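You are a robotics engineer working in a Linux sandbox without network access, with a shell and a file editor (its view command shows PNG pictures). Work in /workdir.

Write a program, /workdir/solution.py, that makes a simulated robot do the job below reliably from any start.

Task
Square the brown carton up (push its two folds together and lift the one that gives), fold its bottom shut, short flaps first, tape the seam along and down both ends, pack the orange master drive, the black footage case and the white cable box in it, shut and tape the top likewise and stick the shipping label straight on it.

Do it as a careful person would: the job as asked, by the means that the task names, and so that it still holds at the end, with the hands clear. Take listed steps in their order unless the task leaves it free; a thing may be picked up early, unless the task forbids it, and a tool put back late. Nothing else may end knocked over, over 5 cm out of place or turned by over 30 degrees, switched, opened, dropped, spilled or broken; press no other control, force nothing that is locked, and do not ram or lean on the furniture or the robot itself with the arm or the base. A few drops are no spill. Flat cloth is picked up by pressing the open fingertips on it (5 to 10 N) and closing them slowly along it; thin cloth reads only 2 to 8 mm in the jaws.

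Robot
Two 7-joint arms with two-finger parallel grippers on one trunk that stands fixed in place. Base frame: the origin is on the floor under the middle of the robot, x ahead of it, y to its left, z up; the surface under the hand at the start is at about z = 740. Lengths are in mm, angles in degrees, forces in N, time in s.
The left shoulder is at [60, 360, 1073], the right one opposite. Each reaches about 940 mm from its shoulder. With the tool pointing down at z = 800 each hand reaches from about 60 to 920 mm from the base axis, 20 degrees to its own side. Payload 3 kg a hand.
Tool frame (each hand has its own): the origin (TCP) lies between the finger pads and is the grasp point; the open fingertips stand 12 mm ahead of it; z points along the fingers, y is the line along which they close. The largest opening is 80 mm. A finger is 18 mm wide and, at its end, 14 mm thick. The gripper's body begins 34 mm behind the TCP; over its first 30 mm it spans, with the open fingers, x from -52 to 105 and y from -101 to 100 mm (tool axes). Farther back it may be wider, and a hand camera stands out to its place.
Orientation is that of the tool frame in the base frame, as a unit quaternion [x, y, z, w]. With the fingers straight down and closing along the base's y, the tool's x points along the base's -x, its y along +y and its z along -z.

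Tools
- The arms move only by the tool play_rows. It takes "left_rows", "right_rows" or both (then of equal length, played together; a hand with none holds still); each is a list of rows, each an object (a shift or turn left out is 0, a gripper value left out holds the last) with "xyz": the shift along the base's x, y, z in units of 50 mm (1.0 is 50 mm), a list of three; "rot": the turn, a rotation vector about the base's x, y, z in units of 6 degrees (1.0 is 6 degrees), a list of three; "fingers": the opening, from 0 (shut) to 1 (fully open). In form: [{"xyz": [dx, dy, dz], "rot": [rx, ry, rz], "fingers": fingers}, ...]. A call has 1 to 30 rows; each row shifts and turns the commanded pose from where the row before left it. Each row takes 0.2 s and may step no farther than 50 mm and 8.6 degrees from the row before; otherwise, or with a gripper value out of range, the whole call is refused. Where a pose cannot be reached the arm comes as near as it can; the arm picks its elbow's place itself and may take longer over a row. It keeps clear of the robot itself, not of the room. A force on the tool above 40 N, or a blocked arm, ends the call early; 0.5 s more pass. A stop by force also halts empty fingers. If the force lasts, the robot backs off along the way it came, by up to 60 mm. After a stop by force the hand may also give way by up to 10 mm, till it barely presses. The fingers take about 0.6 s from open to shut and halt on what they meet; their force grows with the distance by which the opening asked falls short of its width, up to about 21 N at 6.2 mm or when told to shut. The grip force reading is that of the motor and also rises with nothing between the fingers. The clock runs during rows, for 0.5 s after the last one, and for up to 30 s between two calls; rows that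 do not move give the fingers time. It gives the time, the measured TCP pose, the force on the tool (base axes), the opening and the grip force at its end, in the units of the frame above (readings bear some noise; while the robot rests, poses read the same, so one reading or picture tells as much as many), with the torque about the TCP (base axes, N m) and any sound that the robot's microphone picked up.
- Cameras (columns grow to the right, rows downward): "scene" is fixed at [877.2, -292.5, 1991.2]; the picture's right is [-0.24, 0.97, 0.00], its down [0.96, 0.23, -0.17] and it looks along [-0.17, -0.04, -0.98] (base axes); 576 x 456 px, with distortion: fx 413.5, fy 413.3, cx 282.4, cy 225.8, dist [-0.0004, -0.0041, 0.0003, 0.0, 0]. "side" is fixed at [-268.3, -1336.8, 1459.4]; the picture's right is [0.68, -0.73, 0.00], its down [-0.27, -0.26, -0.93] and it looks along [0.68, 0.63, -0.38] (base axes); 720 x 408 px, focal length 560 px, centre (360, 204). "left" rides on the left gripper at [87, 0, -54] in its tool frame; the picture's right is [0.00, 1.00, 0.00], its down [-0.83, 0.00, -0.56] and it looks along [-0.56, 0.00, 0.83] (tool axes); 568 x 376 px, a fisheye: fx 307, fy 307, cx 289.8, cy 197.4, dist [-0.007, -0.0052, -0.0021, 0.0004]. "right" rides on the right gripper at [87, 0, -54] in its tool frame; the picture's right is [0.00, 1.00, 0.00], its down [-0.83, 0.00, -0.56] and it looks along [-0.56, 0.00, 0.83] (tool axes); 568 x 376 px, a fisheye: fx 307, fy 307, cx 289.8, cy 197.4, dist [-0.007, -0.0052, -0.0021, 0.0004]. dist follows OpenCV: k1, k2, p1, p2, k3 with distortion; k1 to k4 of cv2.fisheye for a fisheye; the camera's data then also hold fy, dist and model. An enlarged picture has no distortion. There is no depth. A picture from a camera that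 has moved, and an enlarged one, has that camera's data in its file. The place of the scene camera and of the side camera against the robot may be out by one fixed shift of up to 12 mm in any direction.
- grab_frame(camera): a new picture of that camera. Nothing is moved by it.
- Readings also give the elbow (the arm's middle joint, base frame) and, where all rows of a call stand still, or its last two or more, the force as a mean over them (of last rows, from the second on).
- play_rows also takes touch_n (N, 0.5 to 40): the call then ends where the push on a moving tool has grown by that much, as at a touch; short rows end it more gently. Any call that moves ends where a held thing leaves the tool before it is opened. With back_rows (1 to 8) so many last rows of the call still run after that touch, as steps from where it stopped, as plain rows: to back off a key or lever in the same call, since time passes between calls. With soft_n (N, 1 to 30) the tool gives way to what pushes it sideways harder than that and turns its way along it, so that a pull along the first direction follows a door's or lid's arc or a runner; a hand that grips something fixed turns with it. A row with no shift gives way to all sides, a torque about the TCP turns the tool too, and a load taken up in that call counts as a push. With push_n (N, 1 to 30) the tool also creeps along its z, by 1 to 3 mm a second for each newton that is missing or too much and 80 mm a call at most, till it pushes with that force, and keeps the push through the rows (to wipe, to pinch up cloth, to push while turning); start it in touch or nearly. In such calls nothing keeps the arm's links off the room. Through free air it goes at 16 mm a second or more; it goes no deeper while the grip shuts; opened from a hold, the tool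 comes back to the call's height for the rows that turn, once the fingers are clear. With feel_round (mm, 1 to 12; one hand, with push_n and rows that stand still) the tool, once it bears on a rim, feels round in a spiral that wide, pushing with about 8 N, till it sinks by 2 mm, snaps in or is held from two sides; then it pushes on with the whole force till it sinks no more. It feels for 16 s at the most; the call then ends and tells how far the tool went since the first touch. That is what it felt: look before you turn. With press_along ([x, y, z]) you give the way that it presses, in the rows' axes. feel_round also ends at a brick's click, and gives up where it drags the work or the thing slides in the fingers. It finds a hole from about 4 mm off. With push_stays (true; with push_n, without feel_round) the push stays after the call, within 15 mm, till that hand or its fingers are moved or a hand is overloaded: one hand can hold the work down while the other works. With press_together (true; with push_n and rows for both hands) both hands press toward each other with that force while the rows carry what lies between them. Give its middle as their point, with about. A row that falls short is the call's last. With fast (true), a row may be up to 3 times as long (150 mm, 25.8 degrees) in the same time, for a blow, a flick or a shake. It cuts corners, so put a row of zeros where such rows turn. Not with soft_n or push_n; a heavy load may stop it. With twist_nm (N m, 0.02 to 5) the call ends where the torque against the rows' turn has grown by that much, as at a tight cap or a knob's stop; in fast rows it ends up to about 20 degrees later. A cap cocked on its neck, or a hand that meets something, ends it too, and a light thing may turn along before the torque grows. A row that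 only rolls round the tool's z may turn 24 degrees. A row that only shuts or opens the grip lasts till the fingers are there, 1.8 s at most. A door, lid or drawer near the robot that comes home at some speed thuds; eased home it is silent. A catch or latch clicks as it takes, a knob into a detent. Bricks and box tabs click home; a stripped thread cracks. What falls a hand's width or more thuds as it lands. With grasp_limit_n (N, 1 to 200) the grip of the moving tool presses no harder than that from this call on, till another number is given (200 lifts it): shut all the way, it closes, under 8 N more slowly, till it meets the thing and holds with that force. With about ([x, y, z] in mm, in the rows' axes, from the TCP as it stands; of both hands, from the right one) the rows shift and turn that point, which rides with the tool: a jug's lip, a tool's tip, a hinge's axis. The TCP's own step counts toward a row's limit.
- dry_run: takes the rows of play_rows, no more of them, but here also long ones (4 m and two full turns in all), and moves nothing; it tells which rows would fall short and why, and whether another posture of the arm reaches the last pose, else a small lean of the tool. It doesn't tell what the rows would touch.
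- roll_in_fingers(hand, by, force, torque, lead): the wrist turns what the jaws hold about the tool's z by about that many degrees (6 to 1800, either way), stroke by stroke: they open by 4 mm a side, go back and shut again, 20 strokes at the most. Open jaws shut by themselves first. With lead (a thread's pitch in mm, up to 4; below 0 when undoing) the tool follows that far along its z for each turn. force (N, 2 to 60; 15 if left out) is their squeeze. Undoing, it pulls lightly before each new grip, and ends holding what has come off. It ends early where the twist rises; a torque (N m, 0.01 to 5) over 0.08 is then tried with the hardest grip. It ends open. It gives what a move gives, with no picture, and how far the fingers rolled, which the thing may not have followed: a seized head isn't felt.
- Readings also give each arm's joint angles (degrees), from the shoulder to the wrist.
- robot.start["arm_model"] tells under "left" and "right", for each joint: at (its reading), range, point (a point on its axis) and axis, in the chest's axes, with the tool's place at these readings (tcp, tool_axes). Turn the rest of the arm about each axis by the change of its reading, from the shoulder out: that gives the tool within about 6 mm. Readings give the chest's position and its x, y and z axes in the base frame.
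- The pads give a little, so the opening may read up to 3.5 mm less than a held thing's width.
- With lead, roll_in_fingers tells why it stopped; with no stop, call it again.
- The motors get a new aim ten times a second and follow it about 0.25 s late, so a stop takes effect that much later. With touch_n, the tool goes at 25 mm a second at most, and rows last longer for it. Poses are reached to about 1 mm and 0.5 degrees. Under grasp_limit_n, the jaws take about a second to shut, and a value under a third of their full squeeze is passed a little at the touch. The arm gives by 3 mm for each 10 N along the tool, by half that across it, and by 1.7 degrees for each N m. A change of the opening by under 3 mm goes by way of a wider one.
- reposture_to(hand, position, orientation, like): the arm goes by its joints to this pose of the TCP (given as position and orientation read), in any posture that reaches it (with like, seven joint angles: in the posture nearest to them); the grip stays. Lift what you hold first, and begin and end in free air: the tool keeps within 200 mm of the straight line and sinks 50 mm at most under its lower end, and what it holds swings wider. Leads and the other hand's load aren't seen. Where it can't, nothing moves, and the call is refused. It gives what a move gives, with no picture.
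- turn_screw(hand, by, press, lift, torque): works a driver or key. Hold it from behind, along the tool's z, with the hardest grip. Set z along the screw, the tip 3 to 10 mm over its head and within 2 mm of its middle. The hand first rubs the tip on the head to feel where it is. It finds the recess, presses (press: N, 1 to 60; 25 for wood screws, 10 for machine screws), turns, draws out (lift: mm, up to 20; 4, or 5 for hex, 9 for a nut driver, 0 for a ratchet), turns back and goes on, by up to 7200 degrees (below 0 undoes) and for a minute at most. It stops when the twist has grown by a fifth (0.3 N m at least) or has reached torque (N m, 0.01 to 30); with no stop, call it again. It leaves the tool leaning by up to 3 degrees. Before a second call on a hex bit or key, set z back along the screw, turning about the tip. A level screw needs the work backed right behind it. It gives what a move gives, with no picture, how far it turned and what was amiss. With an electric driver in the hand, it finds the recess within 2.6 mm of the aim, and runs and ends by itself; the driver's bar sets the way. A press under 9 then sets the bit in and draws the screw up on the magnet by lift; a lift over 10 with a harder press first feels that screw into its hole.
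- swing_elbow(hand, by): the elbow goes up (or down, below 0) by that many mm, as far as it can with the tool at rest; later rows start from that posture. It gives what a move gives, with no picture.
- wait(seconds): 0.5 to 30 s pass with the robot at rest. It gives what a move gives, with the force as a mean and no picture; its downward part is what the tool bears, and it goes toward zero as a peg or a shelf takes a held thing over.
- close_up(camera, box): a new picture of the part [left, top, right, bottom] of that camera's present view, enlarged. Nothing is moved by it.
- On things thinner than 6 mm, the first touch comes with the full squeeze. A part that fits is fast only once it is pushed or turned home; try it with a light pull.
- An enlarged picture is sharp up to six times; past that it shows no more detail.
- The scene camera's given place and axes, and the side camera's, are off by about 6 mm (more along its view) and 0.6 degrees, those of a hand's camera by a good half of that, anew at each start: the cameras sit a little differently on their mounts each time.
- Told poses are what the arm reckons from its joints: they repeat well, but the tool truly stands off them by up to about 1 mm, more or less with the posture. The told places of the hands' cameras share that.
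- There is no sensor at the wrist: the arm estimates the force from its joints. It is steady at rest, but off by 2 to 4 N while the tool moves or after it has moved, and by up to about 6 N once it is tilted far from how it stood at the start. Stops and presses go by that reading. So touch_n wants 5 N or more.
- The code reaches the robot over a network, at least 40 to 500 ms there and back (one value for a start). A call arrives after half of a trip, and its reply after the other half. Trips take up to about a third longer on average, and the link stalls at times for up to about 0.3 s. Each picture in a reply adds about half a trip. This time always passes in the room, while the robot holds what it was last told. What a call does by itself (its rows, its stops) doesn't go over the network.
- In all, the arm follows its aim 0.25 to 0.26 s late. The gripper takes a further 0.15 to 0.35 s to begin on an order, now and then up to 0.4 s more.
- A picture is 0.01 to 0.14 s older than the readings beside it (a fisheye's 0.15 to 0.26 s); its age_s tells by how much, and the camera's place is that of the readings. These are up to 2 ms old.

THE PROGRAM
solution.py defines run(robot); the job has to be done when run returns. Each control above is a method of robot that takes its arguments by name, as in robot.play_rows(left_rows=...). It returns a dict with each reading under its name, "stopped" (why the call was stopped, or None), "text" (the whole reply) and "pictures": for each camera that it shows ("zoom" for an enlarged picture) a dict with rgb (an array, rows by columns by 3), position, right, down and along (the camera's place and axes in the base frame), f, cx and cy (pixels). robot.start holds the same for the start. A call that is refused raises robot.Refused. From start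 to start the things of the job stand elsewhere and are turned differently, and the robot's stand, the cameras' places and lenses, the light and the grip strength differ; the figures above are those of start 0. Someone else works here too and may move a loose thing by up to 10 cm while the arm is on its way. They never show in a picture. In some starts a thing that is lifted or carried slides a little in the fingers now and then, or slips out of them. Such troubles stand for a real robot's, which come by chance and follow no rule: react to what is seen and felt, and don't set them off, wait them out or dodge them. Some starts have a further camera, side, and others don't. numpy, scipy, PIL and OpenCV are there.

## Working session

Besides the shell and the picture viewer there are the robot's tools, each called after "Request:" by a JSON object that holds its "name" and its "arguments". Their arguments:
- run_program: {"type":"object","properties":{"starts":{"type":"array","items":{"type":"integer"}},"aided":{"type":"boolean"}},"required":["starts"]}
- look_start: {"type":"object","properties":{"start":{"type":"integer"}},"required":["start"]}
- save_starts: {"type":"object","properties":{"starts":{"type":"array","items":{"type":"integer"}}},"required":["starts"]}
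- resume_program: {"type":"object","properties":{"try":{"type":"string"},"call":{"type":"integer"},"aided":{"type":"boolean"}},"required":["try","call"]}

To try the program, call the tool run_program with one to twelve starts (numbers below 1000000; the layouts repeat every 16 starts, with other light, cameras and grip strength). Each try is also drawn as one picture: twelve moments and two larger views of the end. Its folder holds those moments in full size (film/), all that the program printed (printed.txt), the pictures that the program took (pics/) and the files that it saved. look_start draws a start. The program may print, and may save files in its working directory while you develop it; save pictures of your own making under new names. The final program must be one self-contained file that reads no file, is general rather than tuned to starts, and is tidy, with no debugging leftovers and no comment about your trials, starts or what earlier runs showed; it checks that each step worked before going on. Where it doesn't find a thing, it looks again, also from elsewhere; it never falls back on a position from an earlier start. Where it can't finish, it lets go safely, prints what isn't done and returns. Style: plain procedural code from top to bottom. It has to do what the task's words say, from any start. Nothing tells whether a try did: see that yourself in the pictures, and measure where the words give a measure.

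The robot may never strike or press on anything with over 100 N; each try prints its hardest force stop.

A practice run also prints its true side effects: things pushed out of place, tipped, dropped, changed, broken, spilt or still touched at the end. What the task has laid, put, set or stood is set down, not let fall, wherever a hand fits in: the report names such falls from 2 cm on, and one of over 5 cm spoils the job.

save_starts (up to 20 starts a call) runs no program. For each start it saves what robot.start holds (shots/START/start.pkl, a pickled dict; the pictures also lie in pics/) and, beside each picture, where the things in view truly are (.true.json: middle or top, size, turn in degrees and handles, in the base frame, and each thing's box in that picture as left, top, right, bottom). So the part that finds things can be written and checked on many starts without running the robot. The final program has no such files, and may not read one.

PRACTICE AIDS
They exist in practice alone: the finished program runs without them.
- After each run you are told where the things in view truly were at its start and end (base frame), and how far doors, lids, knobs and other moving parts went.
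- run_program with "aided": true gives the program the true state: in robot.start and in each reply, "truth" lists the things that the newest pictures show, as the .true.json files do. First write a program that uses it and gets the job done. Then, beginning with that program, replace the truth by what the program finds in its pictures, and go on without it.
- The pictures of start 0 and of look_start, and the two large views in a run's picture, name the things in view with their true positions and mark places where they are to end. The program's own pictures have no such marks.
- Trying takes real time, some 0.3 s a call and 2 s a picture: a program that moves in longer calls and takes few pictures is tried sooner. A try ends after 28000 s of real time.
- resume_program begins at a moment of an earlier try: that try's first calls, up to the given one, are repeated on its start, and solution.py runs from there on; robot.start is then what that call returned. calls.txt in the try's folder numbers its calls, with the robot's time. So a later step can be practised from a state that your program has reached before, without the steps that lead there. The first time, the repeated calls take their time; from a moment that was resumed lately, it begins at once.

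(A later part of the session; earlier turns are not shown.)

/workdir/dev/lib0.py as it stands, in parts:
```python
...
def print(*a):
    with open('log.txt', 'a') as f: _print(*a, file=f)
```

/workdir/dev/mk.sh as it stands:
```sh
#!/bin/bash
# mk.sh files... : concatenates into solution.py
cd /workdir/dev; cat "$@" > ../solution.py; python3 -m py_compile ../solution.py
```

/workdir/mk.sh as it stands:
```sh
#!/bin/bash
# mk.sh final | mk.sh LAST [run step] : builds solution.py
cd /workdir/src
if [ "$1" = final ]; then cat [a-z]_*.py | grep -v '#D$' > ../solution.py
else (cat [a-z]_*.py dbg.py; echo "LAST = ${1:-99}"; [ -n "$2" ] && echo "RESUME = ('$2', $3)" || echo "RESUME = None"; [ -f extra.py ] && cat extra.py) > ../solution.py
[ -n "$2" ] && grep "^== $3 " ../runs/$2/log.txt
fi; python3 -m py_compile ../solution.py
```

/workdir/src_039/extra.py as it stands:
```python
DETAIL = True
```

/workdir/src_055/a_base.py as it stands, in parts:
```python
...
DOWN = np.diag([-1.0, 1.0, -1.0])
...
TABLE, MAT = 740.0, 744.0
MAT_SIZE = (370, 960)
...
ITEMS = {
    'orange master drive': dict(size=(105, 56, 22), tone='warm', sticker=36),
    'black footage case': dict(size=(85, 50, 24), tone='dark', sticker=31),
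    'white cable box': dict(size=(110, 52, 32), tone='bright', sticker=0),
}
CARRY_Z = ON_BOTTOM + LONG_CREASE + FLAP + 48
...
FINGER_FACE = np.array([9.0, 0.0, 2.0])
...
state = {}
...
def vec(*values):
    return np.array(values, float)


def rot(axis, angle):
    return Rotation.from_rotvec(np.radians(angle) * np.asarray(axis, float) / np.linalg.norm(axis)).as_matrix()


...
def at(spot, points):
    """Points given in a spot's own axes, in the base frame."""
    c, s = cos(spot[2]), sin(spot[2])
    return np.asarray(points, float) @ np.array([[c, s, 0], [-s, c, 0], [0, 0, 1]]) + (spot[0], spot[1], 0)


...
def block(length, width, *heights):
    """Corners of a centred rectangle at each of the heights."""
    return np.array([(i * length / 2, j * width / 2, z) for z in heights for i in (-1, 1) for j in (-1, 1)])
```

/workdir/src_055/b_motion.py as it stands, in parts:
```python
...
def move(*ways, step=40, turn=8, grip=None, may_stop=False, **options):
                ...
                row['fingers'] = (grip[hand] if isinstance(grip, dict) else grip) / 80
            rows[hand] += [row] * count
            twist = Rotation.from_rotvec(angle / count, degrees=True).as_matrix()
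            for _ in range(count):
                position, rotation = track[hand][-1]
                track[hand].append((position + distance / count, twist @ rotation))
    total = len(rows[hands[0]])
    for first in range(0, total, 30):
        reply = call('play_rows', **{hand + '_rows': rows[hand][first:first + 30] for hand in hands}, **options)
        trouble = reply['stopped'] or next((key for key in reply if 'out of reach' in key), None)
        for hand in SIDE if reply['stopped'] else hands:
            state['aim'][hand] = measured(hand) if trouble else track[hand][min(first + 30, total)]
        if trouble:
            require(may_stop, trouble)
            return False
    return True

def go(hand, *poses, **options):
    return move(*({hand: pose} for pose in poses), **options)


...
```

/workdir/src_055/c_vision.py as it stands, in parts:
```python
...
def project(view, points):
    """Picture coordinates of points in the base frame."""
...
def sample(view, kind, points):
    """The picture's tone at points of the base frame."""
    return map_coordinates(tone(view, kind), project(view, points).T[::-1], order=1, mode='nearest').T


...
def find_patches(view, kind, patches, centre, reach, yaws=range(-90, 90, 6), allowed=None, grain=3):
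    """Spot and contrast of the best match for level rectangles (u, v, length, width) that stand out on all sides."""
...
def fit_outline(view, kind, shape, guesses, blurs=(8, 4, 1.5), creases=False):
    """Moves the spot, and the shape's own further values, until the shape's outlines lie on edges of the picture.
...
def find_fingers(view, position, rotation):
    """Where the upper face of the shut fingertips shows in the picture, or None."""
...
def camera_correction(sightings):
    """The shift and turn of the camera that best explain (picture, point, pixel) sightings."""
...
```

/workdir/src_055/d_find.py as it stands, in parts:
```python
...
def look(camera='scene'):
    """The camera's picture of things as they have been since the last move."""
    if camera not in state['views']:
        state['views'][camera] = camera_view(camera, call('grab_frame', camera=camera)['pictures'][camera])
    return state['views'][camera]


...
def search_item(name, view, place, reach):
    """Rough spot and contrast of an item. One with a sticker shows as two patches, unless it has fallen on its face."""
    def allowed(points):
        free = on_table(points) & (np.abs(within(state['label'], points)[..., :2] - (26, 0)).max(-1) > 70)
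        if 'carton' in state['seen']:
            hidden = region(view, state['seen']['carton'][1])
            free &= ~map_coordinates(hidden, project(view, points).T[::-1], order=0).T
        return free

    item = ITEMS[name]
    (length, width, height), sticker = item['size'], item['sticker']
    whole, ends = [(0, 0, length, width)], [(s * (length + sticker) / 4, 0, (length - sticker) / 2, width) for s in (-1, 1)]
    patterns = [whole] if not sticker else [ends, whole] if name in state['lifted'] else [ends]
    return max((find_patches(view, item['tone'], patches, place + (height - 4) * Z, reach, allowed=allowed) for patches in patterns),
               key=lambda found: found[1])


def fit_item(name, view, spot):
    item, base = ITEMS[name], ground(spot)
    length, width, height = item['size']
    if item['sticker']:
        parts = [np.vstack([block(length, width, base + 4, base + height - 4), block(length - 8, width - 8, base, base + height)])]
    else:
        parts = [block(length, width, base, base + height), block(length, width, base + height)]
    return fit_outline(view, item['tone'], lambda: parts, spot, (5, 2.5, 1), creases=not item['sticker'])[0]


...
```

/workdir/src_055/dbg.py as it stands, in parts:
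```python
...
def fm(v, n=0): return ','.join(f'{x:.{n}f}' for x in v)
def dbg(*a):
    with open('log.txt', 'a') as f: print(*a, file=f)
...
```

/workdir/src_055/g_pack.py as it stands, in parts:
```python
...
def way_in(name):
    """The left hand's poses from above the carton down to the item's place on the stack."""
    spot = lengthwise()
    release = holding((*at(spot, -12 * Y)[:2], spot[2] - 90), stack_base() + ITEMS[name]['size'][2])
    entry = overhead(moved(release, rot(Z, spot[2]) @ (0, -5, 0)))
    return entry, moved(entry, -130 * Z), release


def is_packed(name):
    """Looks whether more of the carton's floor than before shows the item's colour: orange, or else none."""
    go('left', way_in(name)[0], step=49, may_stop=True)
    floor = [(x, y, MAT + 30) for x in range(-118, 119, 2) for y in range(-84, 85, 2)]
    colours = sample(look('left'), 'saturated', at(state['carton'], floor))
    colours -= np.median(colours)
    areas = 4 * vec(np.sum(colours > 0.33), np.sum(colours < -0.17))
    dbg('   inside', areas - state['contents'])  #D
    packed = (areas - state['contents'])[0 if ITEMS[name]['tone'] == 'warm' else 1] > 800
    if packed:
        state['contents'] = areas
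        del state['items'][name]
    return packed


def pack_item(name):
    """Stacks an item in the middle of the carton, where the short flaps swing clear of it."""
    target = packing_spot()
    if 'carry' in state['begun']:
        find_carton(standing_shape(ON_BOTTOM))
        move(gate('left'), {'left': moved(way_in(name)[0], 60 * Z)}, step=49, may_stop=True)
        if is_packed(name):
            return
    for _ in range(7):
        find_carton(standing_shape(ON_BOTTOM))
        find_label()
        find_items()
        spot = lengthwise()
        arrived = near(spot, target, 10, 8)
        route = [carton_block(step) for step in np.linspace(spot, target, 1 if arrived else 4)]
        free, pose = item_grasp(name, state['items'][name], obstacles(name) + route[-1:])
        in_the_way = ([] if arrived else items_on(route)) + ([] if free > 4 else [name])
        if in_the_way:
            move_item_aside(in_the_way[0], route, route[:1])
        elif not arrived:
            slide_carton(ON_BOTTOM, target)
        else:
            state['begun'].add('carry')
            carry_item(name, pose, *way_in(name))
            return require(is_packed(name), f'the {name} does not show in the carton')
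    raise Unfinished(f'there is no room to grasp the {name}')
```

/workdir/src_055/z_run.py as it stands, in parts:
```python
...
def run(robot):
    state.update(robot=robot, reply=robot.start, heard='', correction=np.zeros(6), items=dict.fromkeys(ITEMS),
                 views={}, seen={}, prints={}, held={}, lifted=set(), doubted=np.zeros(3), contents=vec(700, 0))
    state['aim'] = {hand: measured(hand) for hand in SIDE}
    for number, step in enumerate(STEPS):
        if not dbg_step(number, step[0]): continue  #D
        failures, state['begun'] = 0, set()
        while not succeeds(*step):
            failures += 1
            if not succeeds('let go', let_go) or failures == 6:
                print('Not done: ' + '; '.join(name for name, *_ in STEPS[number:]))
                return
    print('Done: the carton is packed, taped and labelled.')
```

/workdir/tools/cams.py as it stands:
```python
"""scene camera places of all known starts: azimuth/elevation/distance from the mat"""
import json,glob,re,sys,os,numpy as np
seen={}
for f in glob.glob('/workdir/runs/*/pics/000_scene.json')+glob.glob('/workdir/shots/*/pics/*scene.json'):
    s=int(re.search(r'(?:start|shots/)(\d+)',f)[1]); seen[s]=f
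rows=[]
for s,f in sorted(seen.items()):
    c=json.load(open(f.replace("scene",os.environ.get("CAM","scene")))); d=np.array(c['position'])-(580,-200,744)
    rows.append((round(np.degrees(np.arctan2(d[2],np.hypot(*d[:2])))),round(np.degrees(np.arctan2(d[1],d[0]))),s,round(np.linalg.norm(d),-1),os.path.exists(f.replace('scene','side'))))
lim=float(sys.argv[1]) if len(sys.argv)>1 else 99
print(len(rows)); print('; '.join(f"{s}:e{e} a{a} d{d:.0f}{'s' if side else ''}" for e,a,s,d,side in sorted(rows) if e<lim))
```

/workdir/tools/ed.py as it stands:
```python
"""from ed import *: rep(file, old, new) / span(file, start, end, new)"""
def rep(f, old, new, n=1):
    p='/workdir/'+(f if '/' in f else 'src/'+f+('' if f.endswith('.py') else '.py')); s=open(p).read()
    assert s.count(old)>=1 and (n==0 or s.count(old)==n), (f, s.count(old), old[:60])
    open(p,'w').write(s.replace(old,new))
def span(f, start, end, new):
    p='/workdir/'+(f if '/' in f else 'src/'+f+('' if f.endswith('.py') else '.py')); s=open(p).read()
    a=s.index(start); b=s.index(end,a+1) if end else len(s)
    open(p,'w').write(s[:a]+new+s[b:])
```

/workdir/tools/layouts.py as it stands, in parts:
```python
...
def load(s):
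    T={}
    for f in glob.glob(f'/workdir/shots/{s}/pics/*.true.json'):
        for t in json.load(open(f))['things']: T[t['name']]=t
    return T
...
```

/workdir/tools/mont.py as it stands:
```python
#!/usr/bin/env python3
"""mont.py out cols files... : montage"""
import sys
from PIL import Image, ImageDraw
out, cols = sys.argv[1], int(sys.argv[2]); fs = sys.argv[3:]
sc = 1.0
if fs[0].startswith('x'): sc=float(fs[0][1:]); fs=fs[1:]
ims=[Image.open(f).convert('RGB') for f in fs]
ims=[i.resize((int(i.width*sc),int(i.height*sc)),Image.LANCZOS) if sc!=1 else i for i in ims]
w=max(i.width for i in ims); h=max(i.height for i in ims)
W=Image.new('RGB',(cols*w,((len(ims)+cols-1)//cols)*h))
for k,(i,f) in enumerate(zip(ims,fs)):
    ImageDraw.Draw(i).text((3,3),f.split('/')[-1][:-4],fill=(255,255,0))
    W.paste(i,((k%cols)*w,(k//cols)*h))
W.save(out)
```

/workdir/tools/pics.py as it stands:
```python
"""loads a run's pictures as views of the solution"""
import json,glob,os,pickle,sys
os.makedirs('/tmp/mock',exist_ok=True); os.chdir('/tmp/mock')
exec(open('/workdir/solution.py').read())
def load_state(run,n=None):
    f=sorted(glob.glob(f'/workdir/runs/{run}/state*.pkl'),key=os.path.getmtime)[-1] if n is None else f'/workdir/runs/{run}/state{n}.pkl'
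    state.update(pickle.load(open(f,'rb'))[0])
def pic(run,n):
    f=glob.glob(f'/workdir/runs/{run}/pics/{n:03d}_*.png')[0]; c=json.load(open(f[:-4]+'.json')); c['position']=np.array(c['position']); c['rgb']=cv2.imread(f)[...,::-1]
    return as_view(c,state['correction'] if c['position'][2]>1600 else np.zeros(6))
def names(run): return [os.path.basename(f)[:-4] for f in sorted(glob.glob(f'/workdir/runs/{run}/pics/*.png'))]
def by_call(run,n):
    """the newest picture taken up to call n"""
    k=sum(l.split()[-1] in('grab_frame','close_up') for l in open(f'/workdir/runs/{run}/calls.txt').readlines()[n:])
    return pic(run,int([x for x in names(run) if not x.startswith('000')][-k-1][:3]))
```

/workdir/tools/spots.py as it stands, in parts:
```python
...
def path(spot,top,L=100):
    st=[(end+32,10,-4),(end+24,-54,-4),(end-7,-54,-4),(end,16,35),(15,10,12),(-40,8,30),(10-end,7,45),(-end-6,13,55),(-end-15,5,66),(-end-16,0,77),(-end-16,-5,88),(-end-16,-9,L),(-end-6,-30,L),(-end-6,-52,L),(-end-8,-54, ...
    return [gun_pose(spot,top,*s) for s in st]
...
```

Request:
{"name": "save_starts", "arguments": {"starts": [2028,2030,2031,2032,2033,2034,2035,2036,2037,2038,2039,2040,2041,2042,2043,2044,2046,2047,2048,2049]}}

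```text
shots/2028: start.pkl, pics/000_scene.true.json, pics/000_right.true.json, pics/000_left.true.json, pics/000_side.true.json
shots/2030: start.pkl, pics/000_scene.true.json, pics/000_right.true.json, pics/000_left.true.json, pics/000_side.true.json
shots/2031: start.pkl, pics/000_scene.true.json, pics/000_right.true.json, pics/000_left.true.json, pics/000_side.true.json
shots/2032: start.pkl, pics/000_scene.true.json, pics/000_right.true.json, pics/000_left.true.json, pics/000_side.true.json
shots/2033: start.pkl, pics/000_scene.true.json, pics/000_right.true.json, pics/000_left.true.json, pics/000_side.true.json
shots/2034: start.pkl, pics/000_scene.true.json, pics/000_right.true.json, pics/000_left.true.json, pics/000_side.true.json
shots/2035: start.pkl, pics/000_scene.true.json, pics/000_right.true.json, pics/000_left.true.json, pics/000_side.true.json
shots/2036: start.pkl, pics/000_scene.true.json, pics/000_right.true.json, pics/000_left.true.json, pics/000_side.true.json
shots/2037: start.pkl, pics/000_scene.true.json, pics/000_right.true.json, pics/000_left.true.json, pics/000_side.true.json
shots/2038: start.pkl, pics/000_scene.true.json, pics/000_right.true.json, pics/000_left.true.json, pics/000_side.true.json
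shots/2039: start.pkl, pics/000_scene.true.json, pics/000_right.true.json, pics/000_left.true.json, pics/000_side.true.json
shots/2040: start.pkl, pics/000_scene.true.json, pics/000_right.true.json, pics/000_left.true.json, pics/000_side.true.json
shots/2041: start.pkl, pics/000_scene.true.json, pics/000_right.true.json, pics/000_left.true.json, pics/000_side.true.json
shots/2042: start.pkl, pics/000_scene.true.json, pics/000_right.true.json, pics/000_left.true.json, pics/000_side.true.json
shots/2043: start.pkl, pics/000_scene.true.json, pics/000_right.true.json, pics/000_left.true.json, pics/000_side.true.json
shots/2044: start.pkl, pics/000_scene.true.json, pics/000_right.true.json, pics/000_left.true.json, pics/000_side.true.json
shots/2046: start.pkl, pics/000_scene.true.json, pics/000_right.true.json, pics/000_left.true.json, pics/000_side.true.json
shots/2047: start.pkl, pics/000_scene.true.json, pics/000_right.true.json, pics/000_left.true.json, pics/000_side.true.json
shots/2048: start.pkl, pics/000_scene.true.json, pics/000_right.true.json, pics/000_left.true.json, pics/000_side.true.json
shots/2049: start.pkl, pics/000_scene.true.json, pics/000_right.true.json, pics/000_left.true.json, pics/000_side.true.json
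```

Request:
{"name": "save_starts", "arguments": {"starts": [2050,2051,2052,2053,2054,2055,2056,2057,2058,2059,2060,2062,2063,2064,2065,2066,2067,2068,2069,2070]}}

```text
shots/2050: start.pkl, pics/000_scene.true.json, pics/000_right.true.json, pics/000_left.true.json, pics/000_side.true.json
shots/2051: start.pkl, pics/000_scene.true.json, pics/000_right.true.json, pics/000_left.true.json, pics/000_side.true.json
shots/2052: start.pkl, pics/000_scene.true.json, pics/000_right.true.json, pics/000_left.true.json, pics/000_side.true.json
shots/2053: start.pkl, pics/000_scene.true.json, pics/000_right.true.json, pics/000_left.true.json, pics/000_side.true.json
shots/2054: start.pkl, pics/000_scene.true.json, pics/000_right.true.json, pics/000_left.true.json, pics/000_side.true.json
shots/2055: start.pkl, pics/000_scene.true.json, pics/000_right.true.json, pics/000_left.true.json, pics/000_side.true.json
shots/2056: start.pkl, pics/000_scene.true.json, pics/000_right.true.json, pics/000_left.true.json, pics/000_side.true.json
shots/2057: start.pkl, pics/000_scene.true.json, pics/000_right.true.json, pics/000_left.true.json, pics/000_side.true.json
shots/2058: start.pkl, pics/000_scene.true.json, pics/000_right.true.json, pics/000_left.true.json, pics/000_side.true.json
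shots/2059: start.pkl, pics/000_scene.true.json, pics/000_right.true.json, pics/000_left.true.json, pics/000_side.true.json
shots/2060: start.pkl, pics/000_scene.true.json, pics/000_right.true.json, pics/000_left.true.json, pics/000_side.true.json
shots/2062: start.pkl, pics/000_scene.true.json, pics/000_right.true.json, pics/000_left.true.json, pics/000_side.true.json
shots/2063: start.pkl, pics/000_scene.true.json, pics/000_right.true.json, pics/000_left.true.json, pics/000_side.true.json
shots/2064: start.pkl, pics/000_scene.true.json, pics/000_right.true.json, pics/000_left.true.json, pics/000_side.true.json
shots/2065: start.pkl, pics/000_scene.true.json, pics/000_right.true.json, pics/000_left.true.json, pics/000_side.true.json
shots/2066: start.pkl, pics/000_scene.true.json, pics/000_right.true.json, pics/000_left.true.json, pics/000_side.true.json
shots/2067: start.pkl, pics/000_scene.true.json, pics/000_right.true.json, pics/000_left.true.json, pics/000_side.true.json
shots/2068: start.pkl, pics/000_scene.true.json, pics/000_right.true.json, pics/000_left.true.json, pics/000_side.true.json
shots/2069: start.pkl, pics/000_scene.true.json, pics/000_right.true.json, pics/000_left.true.json, pics/000_side.true.json
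shots/2070: start.pkl, pics/000_scene.true.json, pics/000_right.true.json, pics/000_left.true.json, pics/000_side.true.json
```

```bash
cd /workdir && python3 tools/cams.py 70; for d in shots/*; do [ -f $d/pics/000_side.json ] || echo no side $d; done
```

```text
131
109:e33 a-119 d1350s; 2077:e64 a-141 d1710s; 27:e65 a-115 d1360s; 2030:e67 a-130 d1330s; 2053:e67 a161 d1630s; 2067:e67 a170 d1360s; 33:e69 a-61 d1290s; 2141:e69 a171 d1670s; 2019:e69 a174 d1360s
```

```bash
cd /workdir; ls runs/055_start104/pics/*left.png | xargs -n1 basename | tr '\n' ' '; python3 tools/mont.py pics/m.png 3 x0.75 $(ls runs/055_start104/pics/*left.png | grep -v 000_)
```

```text
000_left.png 271_left.png 283_left.png 294_left.png 306_left.png 316_left.png 331_left.png 
```

View /workdir/pics/m.png

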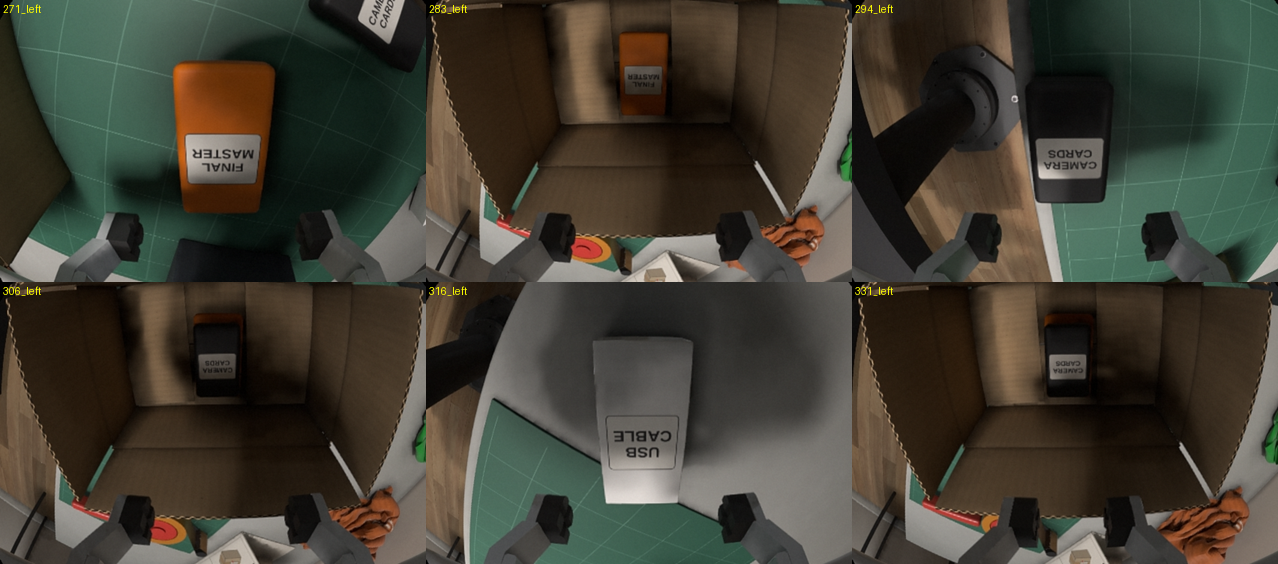

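```bash
cd /workdir && cat > tools/inside.py <<'E'
"""collects the left camera's looks into the carton -> /tmp/inside.pkl"""
import sys; sys.path.insert(0,'/workdir/tools')
from pics import *
out=[]
for d in sorted(glob.glob('/workdir/runs/0[45]*_start*')):
    run=os.path.basename(d)
    if run[:3] not in('040','041','047','053','055'): continue
    state['correction']=np.zeros(6); vs=[]
    for n in names(run):
        if n.endswith('left') and not n.startswith('000'):
            v=pic(run,int(n[:3]))
            M=np.column_stack([(0,1,0),(-.83,0,-.56),(-.56,0,.83)]); R=v['axes']@np.linalg.inv(M); p=v['position']-R@(87,0,-54)
            if abs(p[2]-CARRY_Z)<6:
                yaw=np.degrees(np.arctan2(-R[0,1],R[1,1]))+90; c=p-rot(Z,yaw)@(0,-27,0)
                vs.append((n,v,vec(*c[:2],yaw)))
    if vs: out.append((run,vs))
pickle.dump(out,open('/tmp/inside.pkl','wb')); print([(r[2:3]+r[9:],len(v)) for r,v in out if len(v)!=3],len(out))
E
python3 tools/inside.py; cat > /tmp/t.py <<'E'
import sys; sys.path.insert(0,'/workdir/tools')
from pics import *
data=pickle.load(open('/tmp/inside.pkl','rb')); tiles=[]
floor=np.array([[(x,y,MAT+30) for x in range(-118,119,2)] for y in range(84,-85,-2)])
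for run,vs in data:
    prev=None; s=run[2:3]+run[9:]+':'
    for n,v,c in vs:
        P=project(v,at(c,floor)).astype(np.float32); rgb=cv2.remap(cv2.GaussianBlur(v['rgb'].astype(np.float32),(0,0),2),P[...,0],P[...,1],1,borderMode=cv2.BORDER_REPLICATE)
        col=sample(v,'saturated',at(c,floor)); col-=np.median(col)
        L=np.log(rgb+12)
        s+=f" |o{4*np.sum(col>.33)//100} n{4*np.sum(col<-.17)//100}"
        if prev is not None:
            d=L-prev; d=np.abs(d-np.median(d,(0,1))).max(-1); s+=f" d{4*cv2.erode((d>.4).astype(np.uint8),np.ones((5,5))).sum()//100}"
        prev=L
    print(s)
E
python3 /tmp/t.py
```

```text
[('018', 2), ('022', 4), ('023', 1), ('025', 1), ('131', 4), ('748', 2), ('327', 4)] 41
018: |o27 n11 |o7 n29 d21
022: |o41 n0 |o36 n12 d168 |o10 n25 d26 |o4 n69 d51
023: |o40 n1
025: |o44 n0
116: |o30 n12 |o8 n33 d29 |o1 n70 d52
125: |o27 n13 |o8 n35 d26 |o3 n74 d52
128: |o33 n13 |o11 n33 d34 |o4 n71 d58
129: |o33 n4 |o7 n31 d98 |o2 n67 d51
130: |o29 n14 |o7 n36 d27 |o1 n74 d55
131: |o39 n13 |o10 n34 d33 |o11 n34 d0 |o4 n67 d59
133: |o28 n14 |o8 n35 d27 |o2 n76 d58
135: |o30 n12 |o8 n28 d24 |o1 n68 d56
140: |o37 n13 |o7 n29 d30 |o5 n65 d53
142: |o37 n10 |o9 n28 d23 |o6 n64 d54
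723: |o24 n12 |o6 n34 d26 |o2 n78 d56
725: |o26 n12 |o9 n35 d26 |o3 n74 d52
729: |o34 n4 |o7 n31 d99 |o2 n69 d52
733: |o41 n6 |o7 n37 d121 |o2 n77 d56
742: |o37 n12 |o9 n28 d26 |o5 n66 d54
748: |o35 n12 |o9 n31 d29
750: |o19 n12 |o4 n32 d24 |o2 n66 d38
752: |o33 n11 |o7 n23 d33 |o7 n64 d58
325: |o32 n11 |o8 n33 d23 |o6 n66 d51
327: |o5 n0 |o34 n11 d37 |o14 n26 d35 |o7 n69 d67
329: |o34 n11 |o8 n25 d24 |o2 n69 d51
331: |o41 n11 |o10 n28 d34 |o5 n65 d63
333: |o36 n13 |o10 n34 d27 |o3 n75 d58
342: |o40 n6 |o11 n22 d26 |o9 n64 d59
348: |o43 n5 |o9 n28 d33 |o5 n68 d53
354: |o42 n10 |o13 n24 d27 |o4 n69 d56
356: |o40 n7 |o14 n24 d29 |o4 n66 d65
360: |o35 n13 |o9 n24 d41 |o0 n75 d71
5100: |o41 n6 |o11 n24 d27 |o4 n75 d62
5101: |o43 n11 |o14 n26 d30 |o11 n60 d54
5102: |o38 n11 |o11 n28 d28 |o0 n74 d50
5103: |o27 n13 |o8 n32 d27 |o3 n74 d59
5104: |o41 n5 |o11 n24 d28 |o8 n32 d34
5105: |o34 n10 |o8 n30 d28 |o2 n73 d54
5106: |o39 n6 |o11 n25 d23 |o9 n67 d58
5107: |o31 n11 |o8 n25 d29 |o6 n71 d66
5108: |o34 n11 |o11 n21 d33 |o2 n68 d65
```

```bash
cd /workdir && for k in orang black white; do echo $k $(grep -hE "^   $k .* c[0-9]" runs/0{41,47,53}_*/log.txt | grep -oE " c[0-9.]+" | tr -d ' c' | sort -n | uniq | head -12); done; cat > /tmp/t.py <<'E'
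import sys; sys.path.insert(0,'/workdir/tools')
from pics import *
for d in sorted(glob.glob('/workdir/runs/053_*')+glob.glob('/workdir/runs/047_start5*')):
    run=os.path.basename(d); load_state(run,9); n=pickle.load(open(d+'/state9.pkl','rb'))[1]
    calls=[l.split()[-1] for l in open(d+'/calls.txt')]; k=calls.index('grab_frame',n)+1; v=by_call(run,k)
    place = at(state['mat'], (0, 330, MAT))
    print(run[9:],*(f"{fm(s)} c{c:.2f};" for s,c in (search_item(nm,v,place,480) for nm in ITEMS)))
E
time python3 /tmp/t.py
```

```text
orang 0.54 0.55 0.66 0.67 0.72 0.73 0.74 0.77 0.79 0.80 0.81 0.82
black 0.31 0.33 0.34 0.35 0.36 0.37 0.38 0.39 0.40 0.41 0.42 0.43
white 0.42 0.43 0.44 0.45 0.46 0.49 0.50 0.51 0.52 0.53 0.54 0.55
50 670,-153,-66 c0.08; 684,510,24 c0.35; 420,-62,-60 c0.23;
52 514,289,-30 c0.03; 542,553,-36 c0.25; 528,298,-66 c0.17;
25 599,-130,-48 c0.07; 580,-114,-18 c0.38; 591,-23,72 c0.25;
27 698,460,24 c0.08; 704,120,-78 c0.22; 363,376,60 c0.18;
29 668,506,-24 c0.04; 682,39,-60 c0.24; 324,-278,54 c0.24;
31 613,567,18 c0.07; 566,571,48 c0.31; 441,302,-48 c0.10;
33 324,-231,48 c0.06; 679,-208,84 c0.26; 320,-259,60 c0.34;
42 752,608,30 c0.06; 691,-202,0 c0.24; 410,527,60 c0.17;
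48 689,-137,-84 c0.06; 660,-86,-84 c0.40; 683,115,-72 c0.17;
54 546,-333,-90 c0.03; 826,82,-66 c0.15; 487,304,-54 c0.11;
56 414,-183,12 c0.04; 447,-134,-12 c0.21; 401,-220,60 c0.21;
60 357,-236,-18 c0.09; 620,-107,-84 c0.33; 356,-320,66 c0.15;
real	1m17.359s
user	1m10.912s
sys	0m7.470s
```

```bash
cd /workdir && sed -i "s/    place = at/    state['lifted']=set(); place = at/; s/for nm in ITEMS/for nm in ['black footage case']/" /tmp/t.py && python3 /tmp/t.py | tr '\n' ' '; for r in 103 107; do echo; cat runs/055_start$r/printed.txt | head -1 | cut -c1-100; sed -n '26,62p' runs/055_start$r/calls.txt | sed 's/play_rows/p/; s/ s / /' | tr '\n' ';'; done; ls runs/055_start103/film
```

```text
50 669,-159,-90 c0.11; 52 833,201,66 c0.06; 25 582,-114,-24 c0.13; 27 358,440,42 c0.13; 29 563,-36,54 c0.16; 31 566,580,42 c0.14; 33 658,510,12 c0.10; 42 410,-90,-30 c0.09; 48 694,-135,-36 c0.11; 54 460,-273,6 c0.09; 56 642,103,-60 c0.09; 60 619,-43,72 c0.27; 
An attempt to square the carton up failed: stopped in row 15 (left hand): the force on the tool pass
26 40.1 close_up;27 47.0 p;28 47.8 p;29 48.0 grab_frame;30 49.5 p;31 51.1 p;32 54.7 p;33 58.3 p;34 59.5 p;35 64.3 p;36 65.6 p;37 70.2 p;38 76.2 p;39 77.8 reposture_to;40 79.3 reposture_to;41 79.5 grab_frame;42 79.8 close_up;43 80.5 close_up;44 82.5 close_up;45 82.9 close_up;46 83.2 close_up;47 84.1 close_up;48 91.0 p;49 92.4 p;50 92.6 grab_frame;51 93.9 p;52 97.1 p;53 100.0 p;54 103.1 p;55 104.7 p;56 111.1 p;57 112.7 reposture_to;58 114.3 reposture_to;59 114.5 grab_frame;60 114.7 close_up;61 115.4 close_up;62 116.0 close_up;
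An attempt to square the carton up failed: the carton fell flat again
26 35.9 close_up;27 43.3 p;28 44.3 p;29 44.4 grab_frame;30 45.8 p;31 49.3 p;32 53.0 p;33 56.2 p;34 62.8 p;35 64.4 p;36 71.0 p;37 72.4 p;38 73.6 p;39 75.8 p;40 77.6 p;41 84.2 p;42 90.8 p;43 92.1 p;44 97.7 p;45 99.7 p;46 101.1 p;47 107.2 p;48 113.0 reposture_to;49 114.5 reposture_to;50 114.6 grab_frame;51 114.8 close_up;52 116.1 p;53 117.5 p;54 118.7 p;55 120.1 p;56 123.9 p;57 124.8 reposture_to;58 125.6 reposture_to;59 125.7 grab_frame;60 125.9 close_up;61 126.5 close_up;62 127.1 close_up;00_0s.png
01_93s.png
02_227s.png
03_377s.png
04_525s.png
05_662s.png
06_770s.png
07_842s.png
08_906s.png
09_1012s.png
10_1125s.png
11_1206s.png
```

```bash
cd /workdir && PYTHONPATH=tools:$PYTHONPATH python3 - <<'E'
from ed import *
span('d_find', "    patterns = [whole] if not sticker", "\n\ndef fit_item", """    for patches in [whole] if not sticker else [ends, whole] if name in state['lifted'] else [ends]:
        spot, contrast = find_patches(view, item['tone'], patches, place + (height - 4) * Z, reach, allowed=allowed)
        if contrast > 0.28:
            break
    return spot, contrast
""")
span('g_pack', '    """Looks whether more of the carton', "\n\ndef pack_item", '''    """Looks into the carton: the orange item shows by its colour, the others as more grey and less orange than before."""
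    go('left', way_in(name)[0], step=49, may_stop=True)
    floor = [(x, y, MAT + 30) for x in range(-118, 119, 2) for y in range(-84, 85, 2)]
    colours = sample(look('left'), 'saturated', at(state['carton'], floor))
    colours -= np.median(colours)
    orange, grey = 4 * np.sum(colours > 0.33), 4 * np.sum(colours < -0.17)
    dbg('   inside', orange, grey - orange - state['greyness'])  #D
    packed = orange > 1200 if ITEMS[name]['tone'] == 'warm' else grey - orange > state['greyness'] + 2000
    if packed:
        state['greyness'] = grey - orange
        del state['items'][name]
    return packed
''')
rep('z_run', "contents=vec(700, 0)", "greyness=0")
E
./mk.sh 1; grep -hE "touched|pushed|\] 55 " runs/053_*/log.txt | cut -c1-130
```

```text
[91] touched 1.5,-0.5 |l 496,-112,758 F-0,-2,0 |r 497,-541,762 F2,-0,2 o20  
[92] pushed |l 497,-122,758 d1,6,-1 e0.8 F-2,16,3 |r 498,-531,764 d0,-6,1 e0.9 F2,-15,-0 o23  
[94] 55 |l 497,-119,762 d0,2,-2 F-2,3,-2 |r 498,-462,898 d1,-2,1 F-0,-2,2 o21  
[32] touched 1.1,-0.8 |l 506,-82,758 F-1,0,0 |r 504,-510,762 F-2,1,2 o20  
[33] pushed |l 508,-90,757 d2,7,-2 F-2,16,3 |r 506,-500,765 d1,-6,2 F0,-15,-1 o24  
[35] 55 |l 506,-88,762 d0,2,-1 F-1,4,-3 |r 507,-432,898 d1,-2,2 F-0,-4,1 o22 rw56 
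[68] touched 1.0,-0.6 |l 445,-62,757 F1,2,-1 |r 449,-491,762 F-1,1,2 o20  
[69] pushed |l 445,-71,757 d0,7,-2 F1,20,2 |r 450,-481,765 d1,-6,1 F0,-18,-1 o24  
[71] 55 |l 444,-69,761 d0,3,-1 F1,4,-3 |r 450,-412,899 d1,-2,2 F0,-4,2 o21  
[31] touched 0.7,-0.3 |l 552,2,757 F-1,-0,0 |r 557,-425,762 F1,0,0 o20  
[32] pushed |l 555,-6,757 d2,8,-1 F-1,17,2 |r 557,-417,765 d0,-7,1 e0.8 F-0,-15,-1 o22  
[34] 55 |l 553,-4,761 d0,2,-1 F-1,6,-1 |r 557,-348,899 d1,-3,1 F0,-4,4 o20 rw57 
[67] touched 1.0,-0.5 |l 444,-65,757 F-2,-1,-0 |r 452,-493,762 F0,1,1 o20  
[68] pushed |l 444,-73,757 d0,7,-1 e0.8 F-5,20,3 |r 451,-483,765 d0,-6,1 e1.0 F1,-17,-0 o23  
[70] 55 |l 444,-71,761 d0,2,-2 F-2,5,-3 |r 450,-414,899 d1,-2,2 F0,-5,5 o21 rw56 
[48] touched 1.0,-0.4 |l 541,48,757 F-0,-0,2 |r 538,-378,762 F0,1,1 o20  
[49] pushed |l 541,40,757 d1,7,-2 F1,15,-0 |r 538,-370,764 d1,-7,1 F0,-13,-1 o22  
[51] 55 |l 540,42,762 d0,3,-1 F2,5,-1 |r 538,-302,899 d0,-3,2 F-0,-4,4 o21 rw56 
[31] touched 0.8,-0.8 |l 599,20,757 F-0,1,-0 |r 595,-407,762 F-0,0,0 o20  
[32] pushed |l 601,12,757 d2,7,-2 F0,16,0 |r 594,-398,763 d-1,-7,0 F0,-15,-2 o22  
[34] 55 |l 599,14,762 d0,2,-1 F2,5,-3 |r 595,-329,898 d-1,-3,2 F1,-6,3 o21 rw56 
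[49] touched 0.9,-0.7 |l 590,-12,757 F0,-0,2 |r 582,-439,762 F1,-1,1 o20  
[50] pushed |l 591,-19,757 d2,7,-1 F-1,14,1 |r 583,-429,764 d-0,-7,1 F1,-15,0 o23  
[52] 55 |l 589,-17,762 d-0,2,-1 F-0,5,-0 |r 583,-360,898 d-1,-2,1 F2,-5,2 o21 rw56 
[48] touched 1.2,-0.5 |l 546,28,758 F-0,-1,1 |r 547,-399,762 F-0,1,1 o20  
[49] pushed |l 547,19,757 d1,7,-2 F-1,15,2 |r 547,-392,765 d1,-7,1 F-1,-15,-1 o22  
[51] 55 |l 546,21,762 d0,2,-1 F-0,4,-2 |r 547,-322,899 d1,-2,2 F0,-5,3 o21 rw56 
[31] touched 1.1,-1.0 |l 499,-47,758 F1,1,2 |r 502,-473,761 F3,2,1 o20  
[32] pushed |l 500,-55,757 d1,7,-2 F1,18,2 |r 502,-464,764 d0,-6,1 F1,-15,-1 o22  
[34] 55 |l 499,-52,762 d0,2,-1 F2,5,-2 |r 502,-396,898 d1,-3,1 F2,-6,3 o21 rw56 
```

Request:
{"name": "run_program", "arguments": {"starts": [103,107], "aided": true}}

```text
start 103: the program ran to its end; ended at 119 s after 51 calls; force stops 0; side effects: none; picture: runs/060_start103/film.png
truly, at the start (base frame, mm): brown carton middle [530.0, -235.0, 746.0], turned -90.0 degrees; orange master drive middle [450.0, -50.0, 755.0], turned -88.0 degrees; brown carton inside top [485.0, -235.0, 832.0], turned -90.0 degrees; black footage case middle [477.0, 217.0, 752.0], turned -116.0 degrees; white cable box middle [441.0, 42.0, 760.0], turned -112.0 degrees; shipping label middle [635.0, -10.0, 819.0], turned -90.0 degrees; brown carton front bottom flap middle [436.0, -235.0, 746.0], turned to 0.0 degrees (shut 90.0, open 0.0); brown carton back bottom flap middle [436.0, -405.0, 756.0], turned to 0.0 degrees (shut 90.0, open 0.0); brown carton left bottom flap middle [440.0, -200.0, 753.0], turned to 0.0 degrees (shut 90.0, open 0.0); brown carton back wall middle [530.0, -405.0, 756.0], turned to 178.0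 degrees (shut 90.0, open 0.0); green packing mat middle [545.0, -320.0, 742.0], turned -90.0 degrees; brown carton left wall middle [530.0, -200.0, 753.0], turned to 2.0 degrees (shut 90.0, open 0.0); brown carton right bottom flap middle [440.0, -440.0, 749.0], turned to -0.0 degrees (shut 90.0, open 0.0); brown carton right wall middle [530.0, -440.0, 749.0], turned to 2.0 degrees (shut 90.0, open 0.0); label feeder middle [661.0, -10.0, 781.0], turned -90.0 degrees; brown carton front top flap middle [624.0, -235.0, 746.0], turned to 0.0 degrees (shut 90.0, open 0.0)
truly, at the end (base frame, mm): brown carton middle [531.0, -347.0, 746.0], turned -90.0 degrees; orange master drive middle [450.0, -50.0, 755.0], turned -88.0 degrees; brown carton inside top [486.0, -347.0, 832.0], turned -90.0 degrees; black footage case middle [477.0, 217.0, 752.0], turned -116.0 degrees; white cable box middle [441.0, 42.0, 760.0], turned -112.0 degrees; shipping label middle [635.0, -10.0, 819.0], turned -90.0 degrees
truly, parts that move: brown carton front bottom flap turns from 90 (shut) to 0 (open) degrees: 0 at the start, 0 to 0.2 on the way, 0.2 at the end; brown carton back bottom flap turns from 90 (shut) to 0 (open) degrees: 0 at the start, 0 to 0 on the way, 0 at the end; brown carton left bottom flap turns from 90 (shut) to 0 (open) degrees: 0 at the start, 0 to 0 on the way, 0 at the end; brown carton back wall turns from 90 (shut) to 0 (open) degrees: 178 at the start, 47.3 to 178 on the way, 110.4 at the end; brown carton left wall turns from 90 (shut) to 0 (open) degrees: 2 at the start, 2 to 132.7 on the way, 69.6 at the end; brown carton right bottom flap turns from 90 (shut) to 0 (open) degrees: -0 at the start, -0 to -0 on the way, 0 at the end; brown carton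 right wall turns from 90 (shut) to 0 (open) degrees: 2 at the start, 2 to 132.7 on the way, 69.6 at the end; brown carton front top flap turns from 90 (shut) to 0 (open) degrees: 0 at the start, 0 to 0.1 on the way, 0.1 at the end
Done: the carton is packed, taped and labelled.

start 107: the program ran to its end; ended at 114 s after 51 calls; force stops 0; side effects: none; picture: runs/060_start107/film.png
truly, at the start (base frame, mm): brown carton middle [530.0, -219.0, 746.0], turned -90.0 degrees; orange master drive middle [420.0, 216.0, 751.0], turned -93.0 degrees; brown carton inside top [486.0, -219.0, 832.0], turned -90.0 degrees; black footage case middle [410.0, 25.0, 756.0], turned 140.0 degrees; white cable box middle [531.0, 87.0, 760.0], turned 120.0 degrees; shipping label middle [636.0, 5.0, 819.0], turned -90.0 degrees; brown carton back wall middle [530.0, -389.0, 756.0], turned to 178.0 degrees (shut 90.0, open 0.0); green packing mat middle [545.0, -305.0, 742.0], turned -90.0 degrees; brown carton back bottom flap middle [436.0, -389.0, 756.0], turned to 0.0 degrees (shut 90.0, open 0.0); brown carton back top flap middle [623.0, -390.0, 756.0], turned to 0.0 degrees (shut 90.0, open 0.0); brown carton right wall middle [529.0, -425.0, 749.0], turned to 2.0 degrees (shut 90.0, open 0.0); brown carton left wall middle [530.0, -184.0, 753.0], turned to 2.0 degrees (shut 90.0, open 0.0); brown carton right bottom flap middle [439.0, -424.0, 749.0], turned to -0.0 degrees (shut 90.0, open 0.0); brown carton front bottom flap middle [436.0, -219.0, 746.0], turned to 0.0 degrees (shut 90.0, open 0.0); brown carton right top flap middle [619.0, -425.0, 749.0], turned to -0.0 degrees (shut 90.0, open 0.0); brown carton front top flap middle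 [624.0, -220.0, 746.0], turned to 0.0 degrees (shut 90.0, open 0.0)
truly, at the end (base frame, mm): brown carton middle [530.0, -338.0, 746.0], turned -91.0 degrees; orange master drive middle [420.0, 216.0, 751.0], turned -93.0 degrees; brown carton inside top [486.0, -337.0, 832.0], turned -91.0 degrees; black footage case middle [410.0, 25.0, 756.0], turned 140.0 degrees; white cable box middle [531.0, 87.0, 760.0], turned 120.0 degrees; shipping label middle [636.0, 5.0, 819.0], turned -90.0 degrees
truly, parts that move: brown carton back wall turns from 90 (shut) to 0 (open) degrees: 178 at the start, 46.5 to 178 on the way, 109.9 at the end; brown carton back bottom flap turns from 90 (shut) to 0 (open) degrees: 0 at the start, 0 to 0 on the way, 0 at the end; brown carton back top flap turns from 90 (shut) to 0 (open) degrees: 0 at the start, 0 to 0 on the way, 0 at the end; brown carton right wall turns from 90 (shut) to 0 (open) degrees: 2 at the start, 2 to 133.5 on the way, 70.1 at the end; brown carton left wall turns from 90 (shut) to 0 (open) degrees: 2 at the start, 2 to 133.5 on the way, 70.1 at the end; brown carton right bottom flap turns from 90 (shut) to 0 (open) degrees: -0 at the start, -0 to -0 on the way, 0 at the end; brown carton front bottom flap turns from 90 (shut) to 0 (open) degrees: 0 at the start, 0 to 0.1 on the way, 0.1 at the end; brown carton right top flap turns from 90 (shut) to 0 (open) degrees: -0 at the start, -0 to -0 on the way, 0 at the end
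Done: the carton is packed, taped and labelled.
```

```bash
cd /workdir && for r in 103 107; do grep -vE "^   (orang|black|white)|FLIP" runs/056_start$r/log.txt | cut -c1-170; done
```

```text
grep: runs/056_start103/log.txt: No such file or directory
grep: runs/056_start107/log.txt: No such file or directory
```

```bash
cd /workdir && for r in 103 107; do grep -vE "^   (orang|black|white)|FLIP" runs/060_start$r/log.txt | cut -c1-150; sed -n '29,38p' runs/060_start$r/calls.txt | sed 's/play_rows/p/; s/ s / /' | tr '\n' ';'; done; grep -hE "touched" runs/0{40,41,47}_*/log.txt | awk '{print $3}' | tr '\n' ' '; grep -B4 -A2 "force on the tool passed" runs/040_start19/log.txt | cut -c1-150
```

```text
== 0 look round [call 0] t=0.0 real=0
== 1 square the carton up [call 20] t=33.9 real=24
flat [ 530.9 -321.1  -90. ]
[32] touched 1.0,-0.4 |l 506,-99,757 F0,1,-1 |r 506,-525,762 F-0,2,3 o20  
[33] pushed |l 508,-107,758 d2,7,-1 F-2,16,2 |r 506,-517,764 d-0,-7,1 e0.8 F1,-16,-0 o22  
[35] 55 |l 506,-104,761 d0,3,-2 F-0,5,-2 |r 506,-448,898 d-0,-3,1 F1,-4,3 o21 rw56 
[38] 88 |l 505,-220,810 F-2,0,-0 |r 506,-468,933 d0,-3,5 F0,-0,14 o20 rw103 
[43] 130 |l 466,-145,1010 F-0,1,2 |r 506,-348,887 F1,-1,2 o20 rw133 
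[51] carton 533.7,-347.2,-90.2,-0.5 c0.25 yaw -90.0 
== 2 stand the carton bottom up [call 51] t=118.9 real=107
29 49.1 grab_frame;30 50.6 p;31 54.2 p;32 57.9 p;33 61.0 p;34 67.6 p;35 69.2 p;36 75.9 p;37 77.3 p;38 78.5 p;== 0 look round [call 0] t=0.0 real=0
== 1 square the carton up [call 20] t=32.1 real=23
[22] gun 0:515,-675,11 c0.27 0:411,-695,190 c0.16 
flat [ 529.9 -305.5  -90.7]
[32] touched 1.5,-0.4 |l 508,-82,758 F-1,-0,-0 |r 503,-510,762 F1,0,3 o20  
[33] pushed |l 509,-91,758 d2,7,-1 e0.9 F-2,16,3 |r 502,-501,765 d-0,-7,1 F1,-16,1 o22  
[35] 55 |l 508,-88,762 d0,3,-2 F-0,4,-1 |r 502,-431,899 d-1,-2,1 F-0,-5,7 o21 rw56 
[38] 88 |l 506,-205,811 F1,-1,-0 |r 502,-451,933 d-1,-1,5 F-1,-4,17 o19 rw104 
[43] 130 |l 466,-130,1010 F-0,-0,0 |r 504,-331,887 F2,-0,3 o20 rw134 
[51] carton 531.5,-336.4,-90.7,-0.3 c0.22 yaw -91.0 
== 2 stand the carton bottom up [call 51] t=113.7 real=104
29 46.3 grab_frame;30 47.8 p;31 51.2 p;32 54.4 p;33 57.4 p;34 64.0 p;35 65.6 p;36 72.2 p;37 73.6 p;38 74.8 p;0.7,-0.5 1.0,-0.7 1.1,-0.2 1.0,-0.5 1.1,-0.4 1.1,-0.7 1.3,0.2 0.8,-0.5 1.1,-0.8 1.5,-0.6 0.7,-0.6 0.5,-0.5 0.8,-0.7 1.5,-0.6 1.0,-0.7 0.8,-0.6 0.8,-0.4 0.7,-0.6 0.9,-0.7 1.0,-0.6 1.1,-0.5 1.1,-0.3 1.1,-0.5 0.9,-0.5 1.6,-0.7 1.1,-0.9 0.9,-0.6 0.9,-0.7 1.0,-0.6 0.9,-0.6 0.8,-0.9 1.1,-0.9 1.1,-0.4 [66] touched 1.0,-0.5 |l 492,38,757 F0,-1,1 |r 501,-389,762 F1,-1,1 o20  
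[67] pushed |l 493,30,757 d0,7,-1 F-1,18,2 |r 501,-381,764 d1,-7,0 F2,-17,0 o22  
[69] 55 |l 493,32,762 d1,2,-1 F-1,5,-1 |r 500,-312,899 d1,-3,2 F2,-7,4 o21  
[72] 88 |l 492,-70,811 d-2,0,1 F1,0,-2 |r 500,-317,933 d-0,-3,6 F-1,-4,21 o19  
   [73] STOP stopped in row 5 (right hand): the force on the tool passed its limit at 40 N (the readings are from after the stop); th
RETRY [73] Unfinished('stopped in row 5 (right hand): the force on the tool passed its limit at 40 N (the readings are from after the stop); the comma
[73] then |l 494,-56,812 F0,-0,-2 q-18,56,51,129,-24,-4,-52 |r 500,-317,934 d1,-3,6 F-0,-1,4 o20 q-31,-4,30,145,40,47,-33  
   orang 450,101,2 c0.88 err -0.0,0.6,-0
```

```bash
cd /workdir && cat >> tools/pics.py <<'E'
def recalibrate(run):
    """mat and camera correction of a run of the final build, from its pictures"""
    state['correction']=np.zeros(6); ns=[int(n[:3]) for n in names(run) if not n.startswith('000')]
    def mat(v):
        s=find_patches(v,'green',[(0,0,*MAT_SIZE)],vec(600,-200,MAT),400,range(-12,13,2),grain=8)[0]; state['mat']=fit_outline(v,'green',lambda:[block(*MAT_SIZE,MAT)],s,(8,4))[0]
    mat(pic(run,ns[0])); R=rot(X,80)@rot(Z,-90)@DOWN; S=[]
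    for n,(x,y,z) in zip(ns[1:],((500,-120,1050),(680,-120,900),(680,120,1050),(500,120,880),(590,0,860),(590,0,1080))):
        v=pic(run,n); p=vec(x,state['mat'][1]+y,z); px=find_fingers(v,p,R)
        if px is not None: S.append((v,p+R@FINGER_FACE,px))
    state['correction']=camera_correction(S); mat(pic(run,ns[7])); return len(S)
E
cat > /tmp/t.py <<'E'
import sys; sys.path.insert(0,'/workdir/tools')
from pics import *
for run,calls in (('055_start103',(26,47)),('055_start107',(26,65))):
    print(recalibrate(run),state['correction'])
    for n in calls:
        v=by_call(run,n); print(n,fit_outline(v,'warm',flat_shape,(530,state['mat'][1],-90),(16,8,4,2)))
E
python3 /tmp/t.py
```

```text
6 [ 6.6  2.8  4.5  0.1 -0.5  0.4]
26 (array([ 531.7, -321. ,  -90.2]), np.float64(0.28205689045484755))
47 (array([ 532. , -320. ,  -90.3]), np.float64(0.279353138166372))
6 [  4.1 -11.    7.7  -0.4   0.1   0.1]
26 (array([ 530.6, -305. ,  -90.6]), np.float64(0.28639941180011363))
65 (array([ 532.6, -351.8,  -91.2]), np.float64(0.14395797521045736))
```

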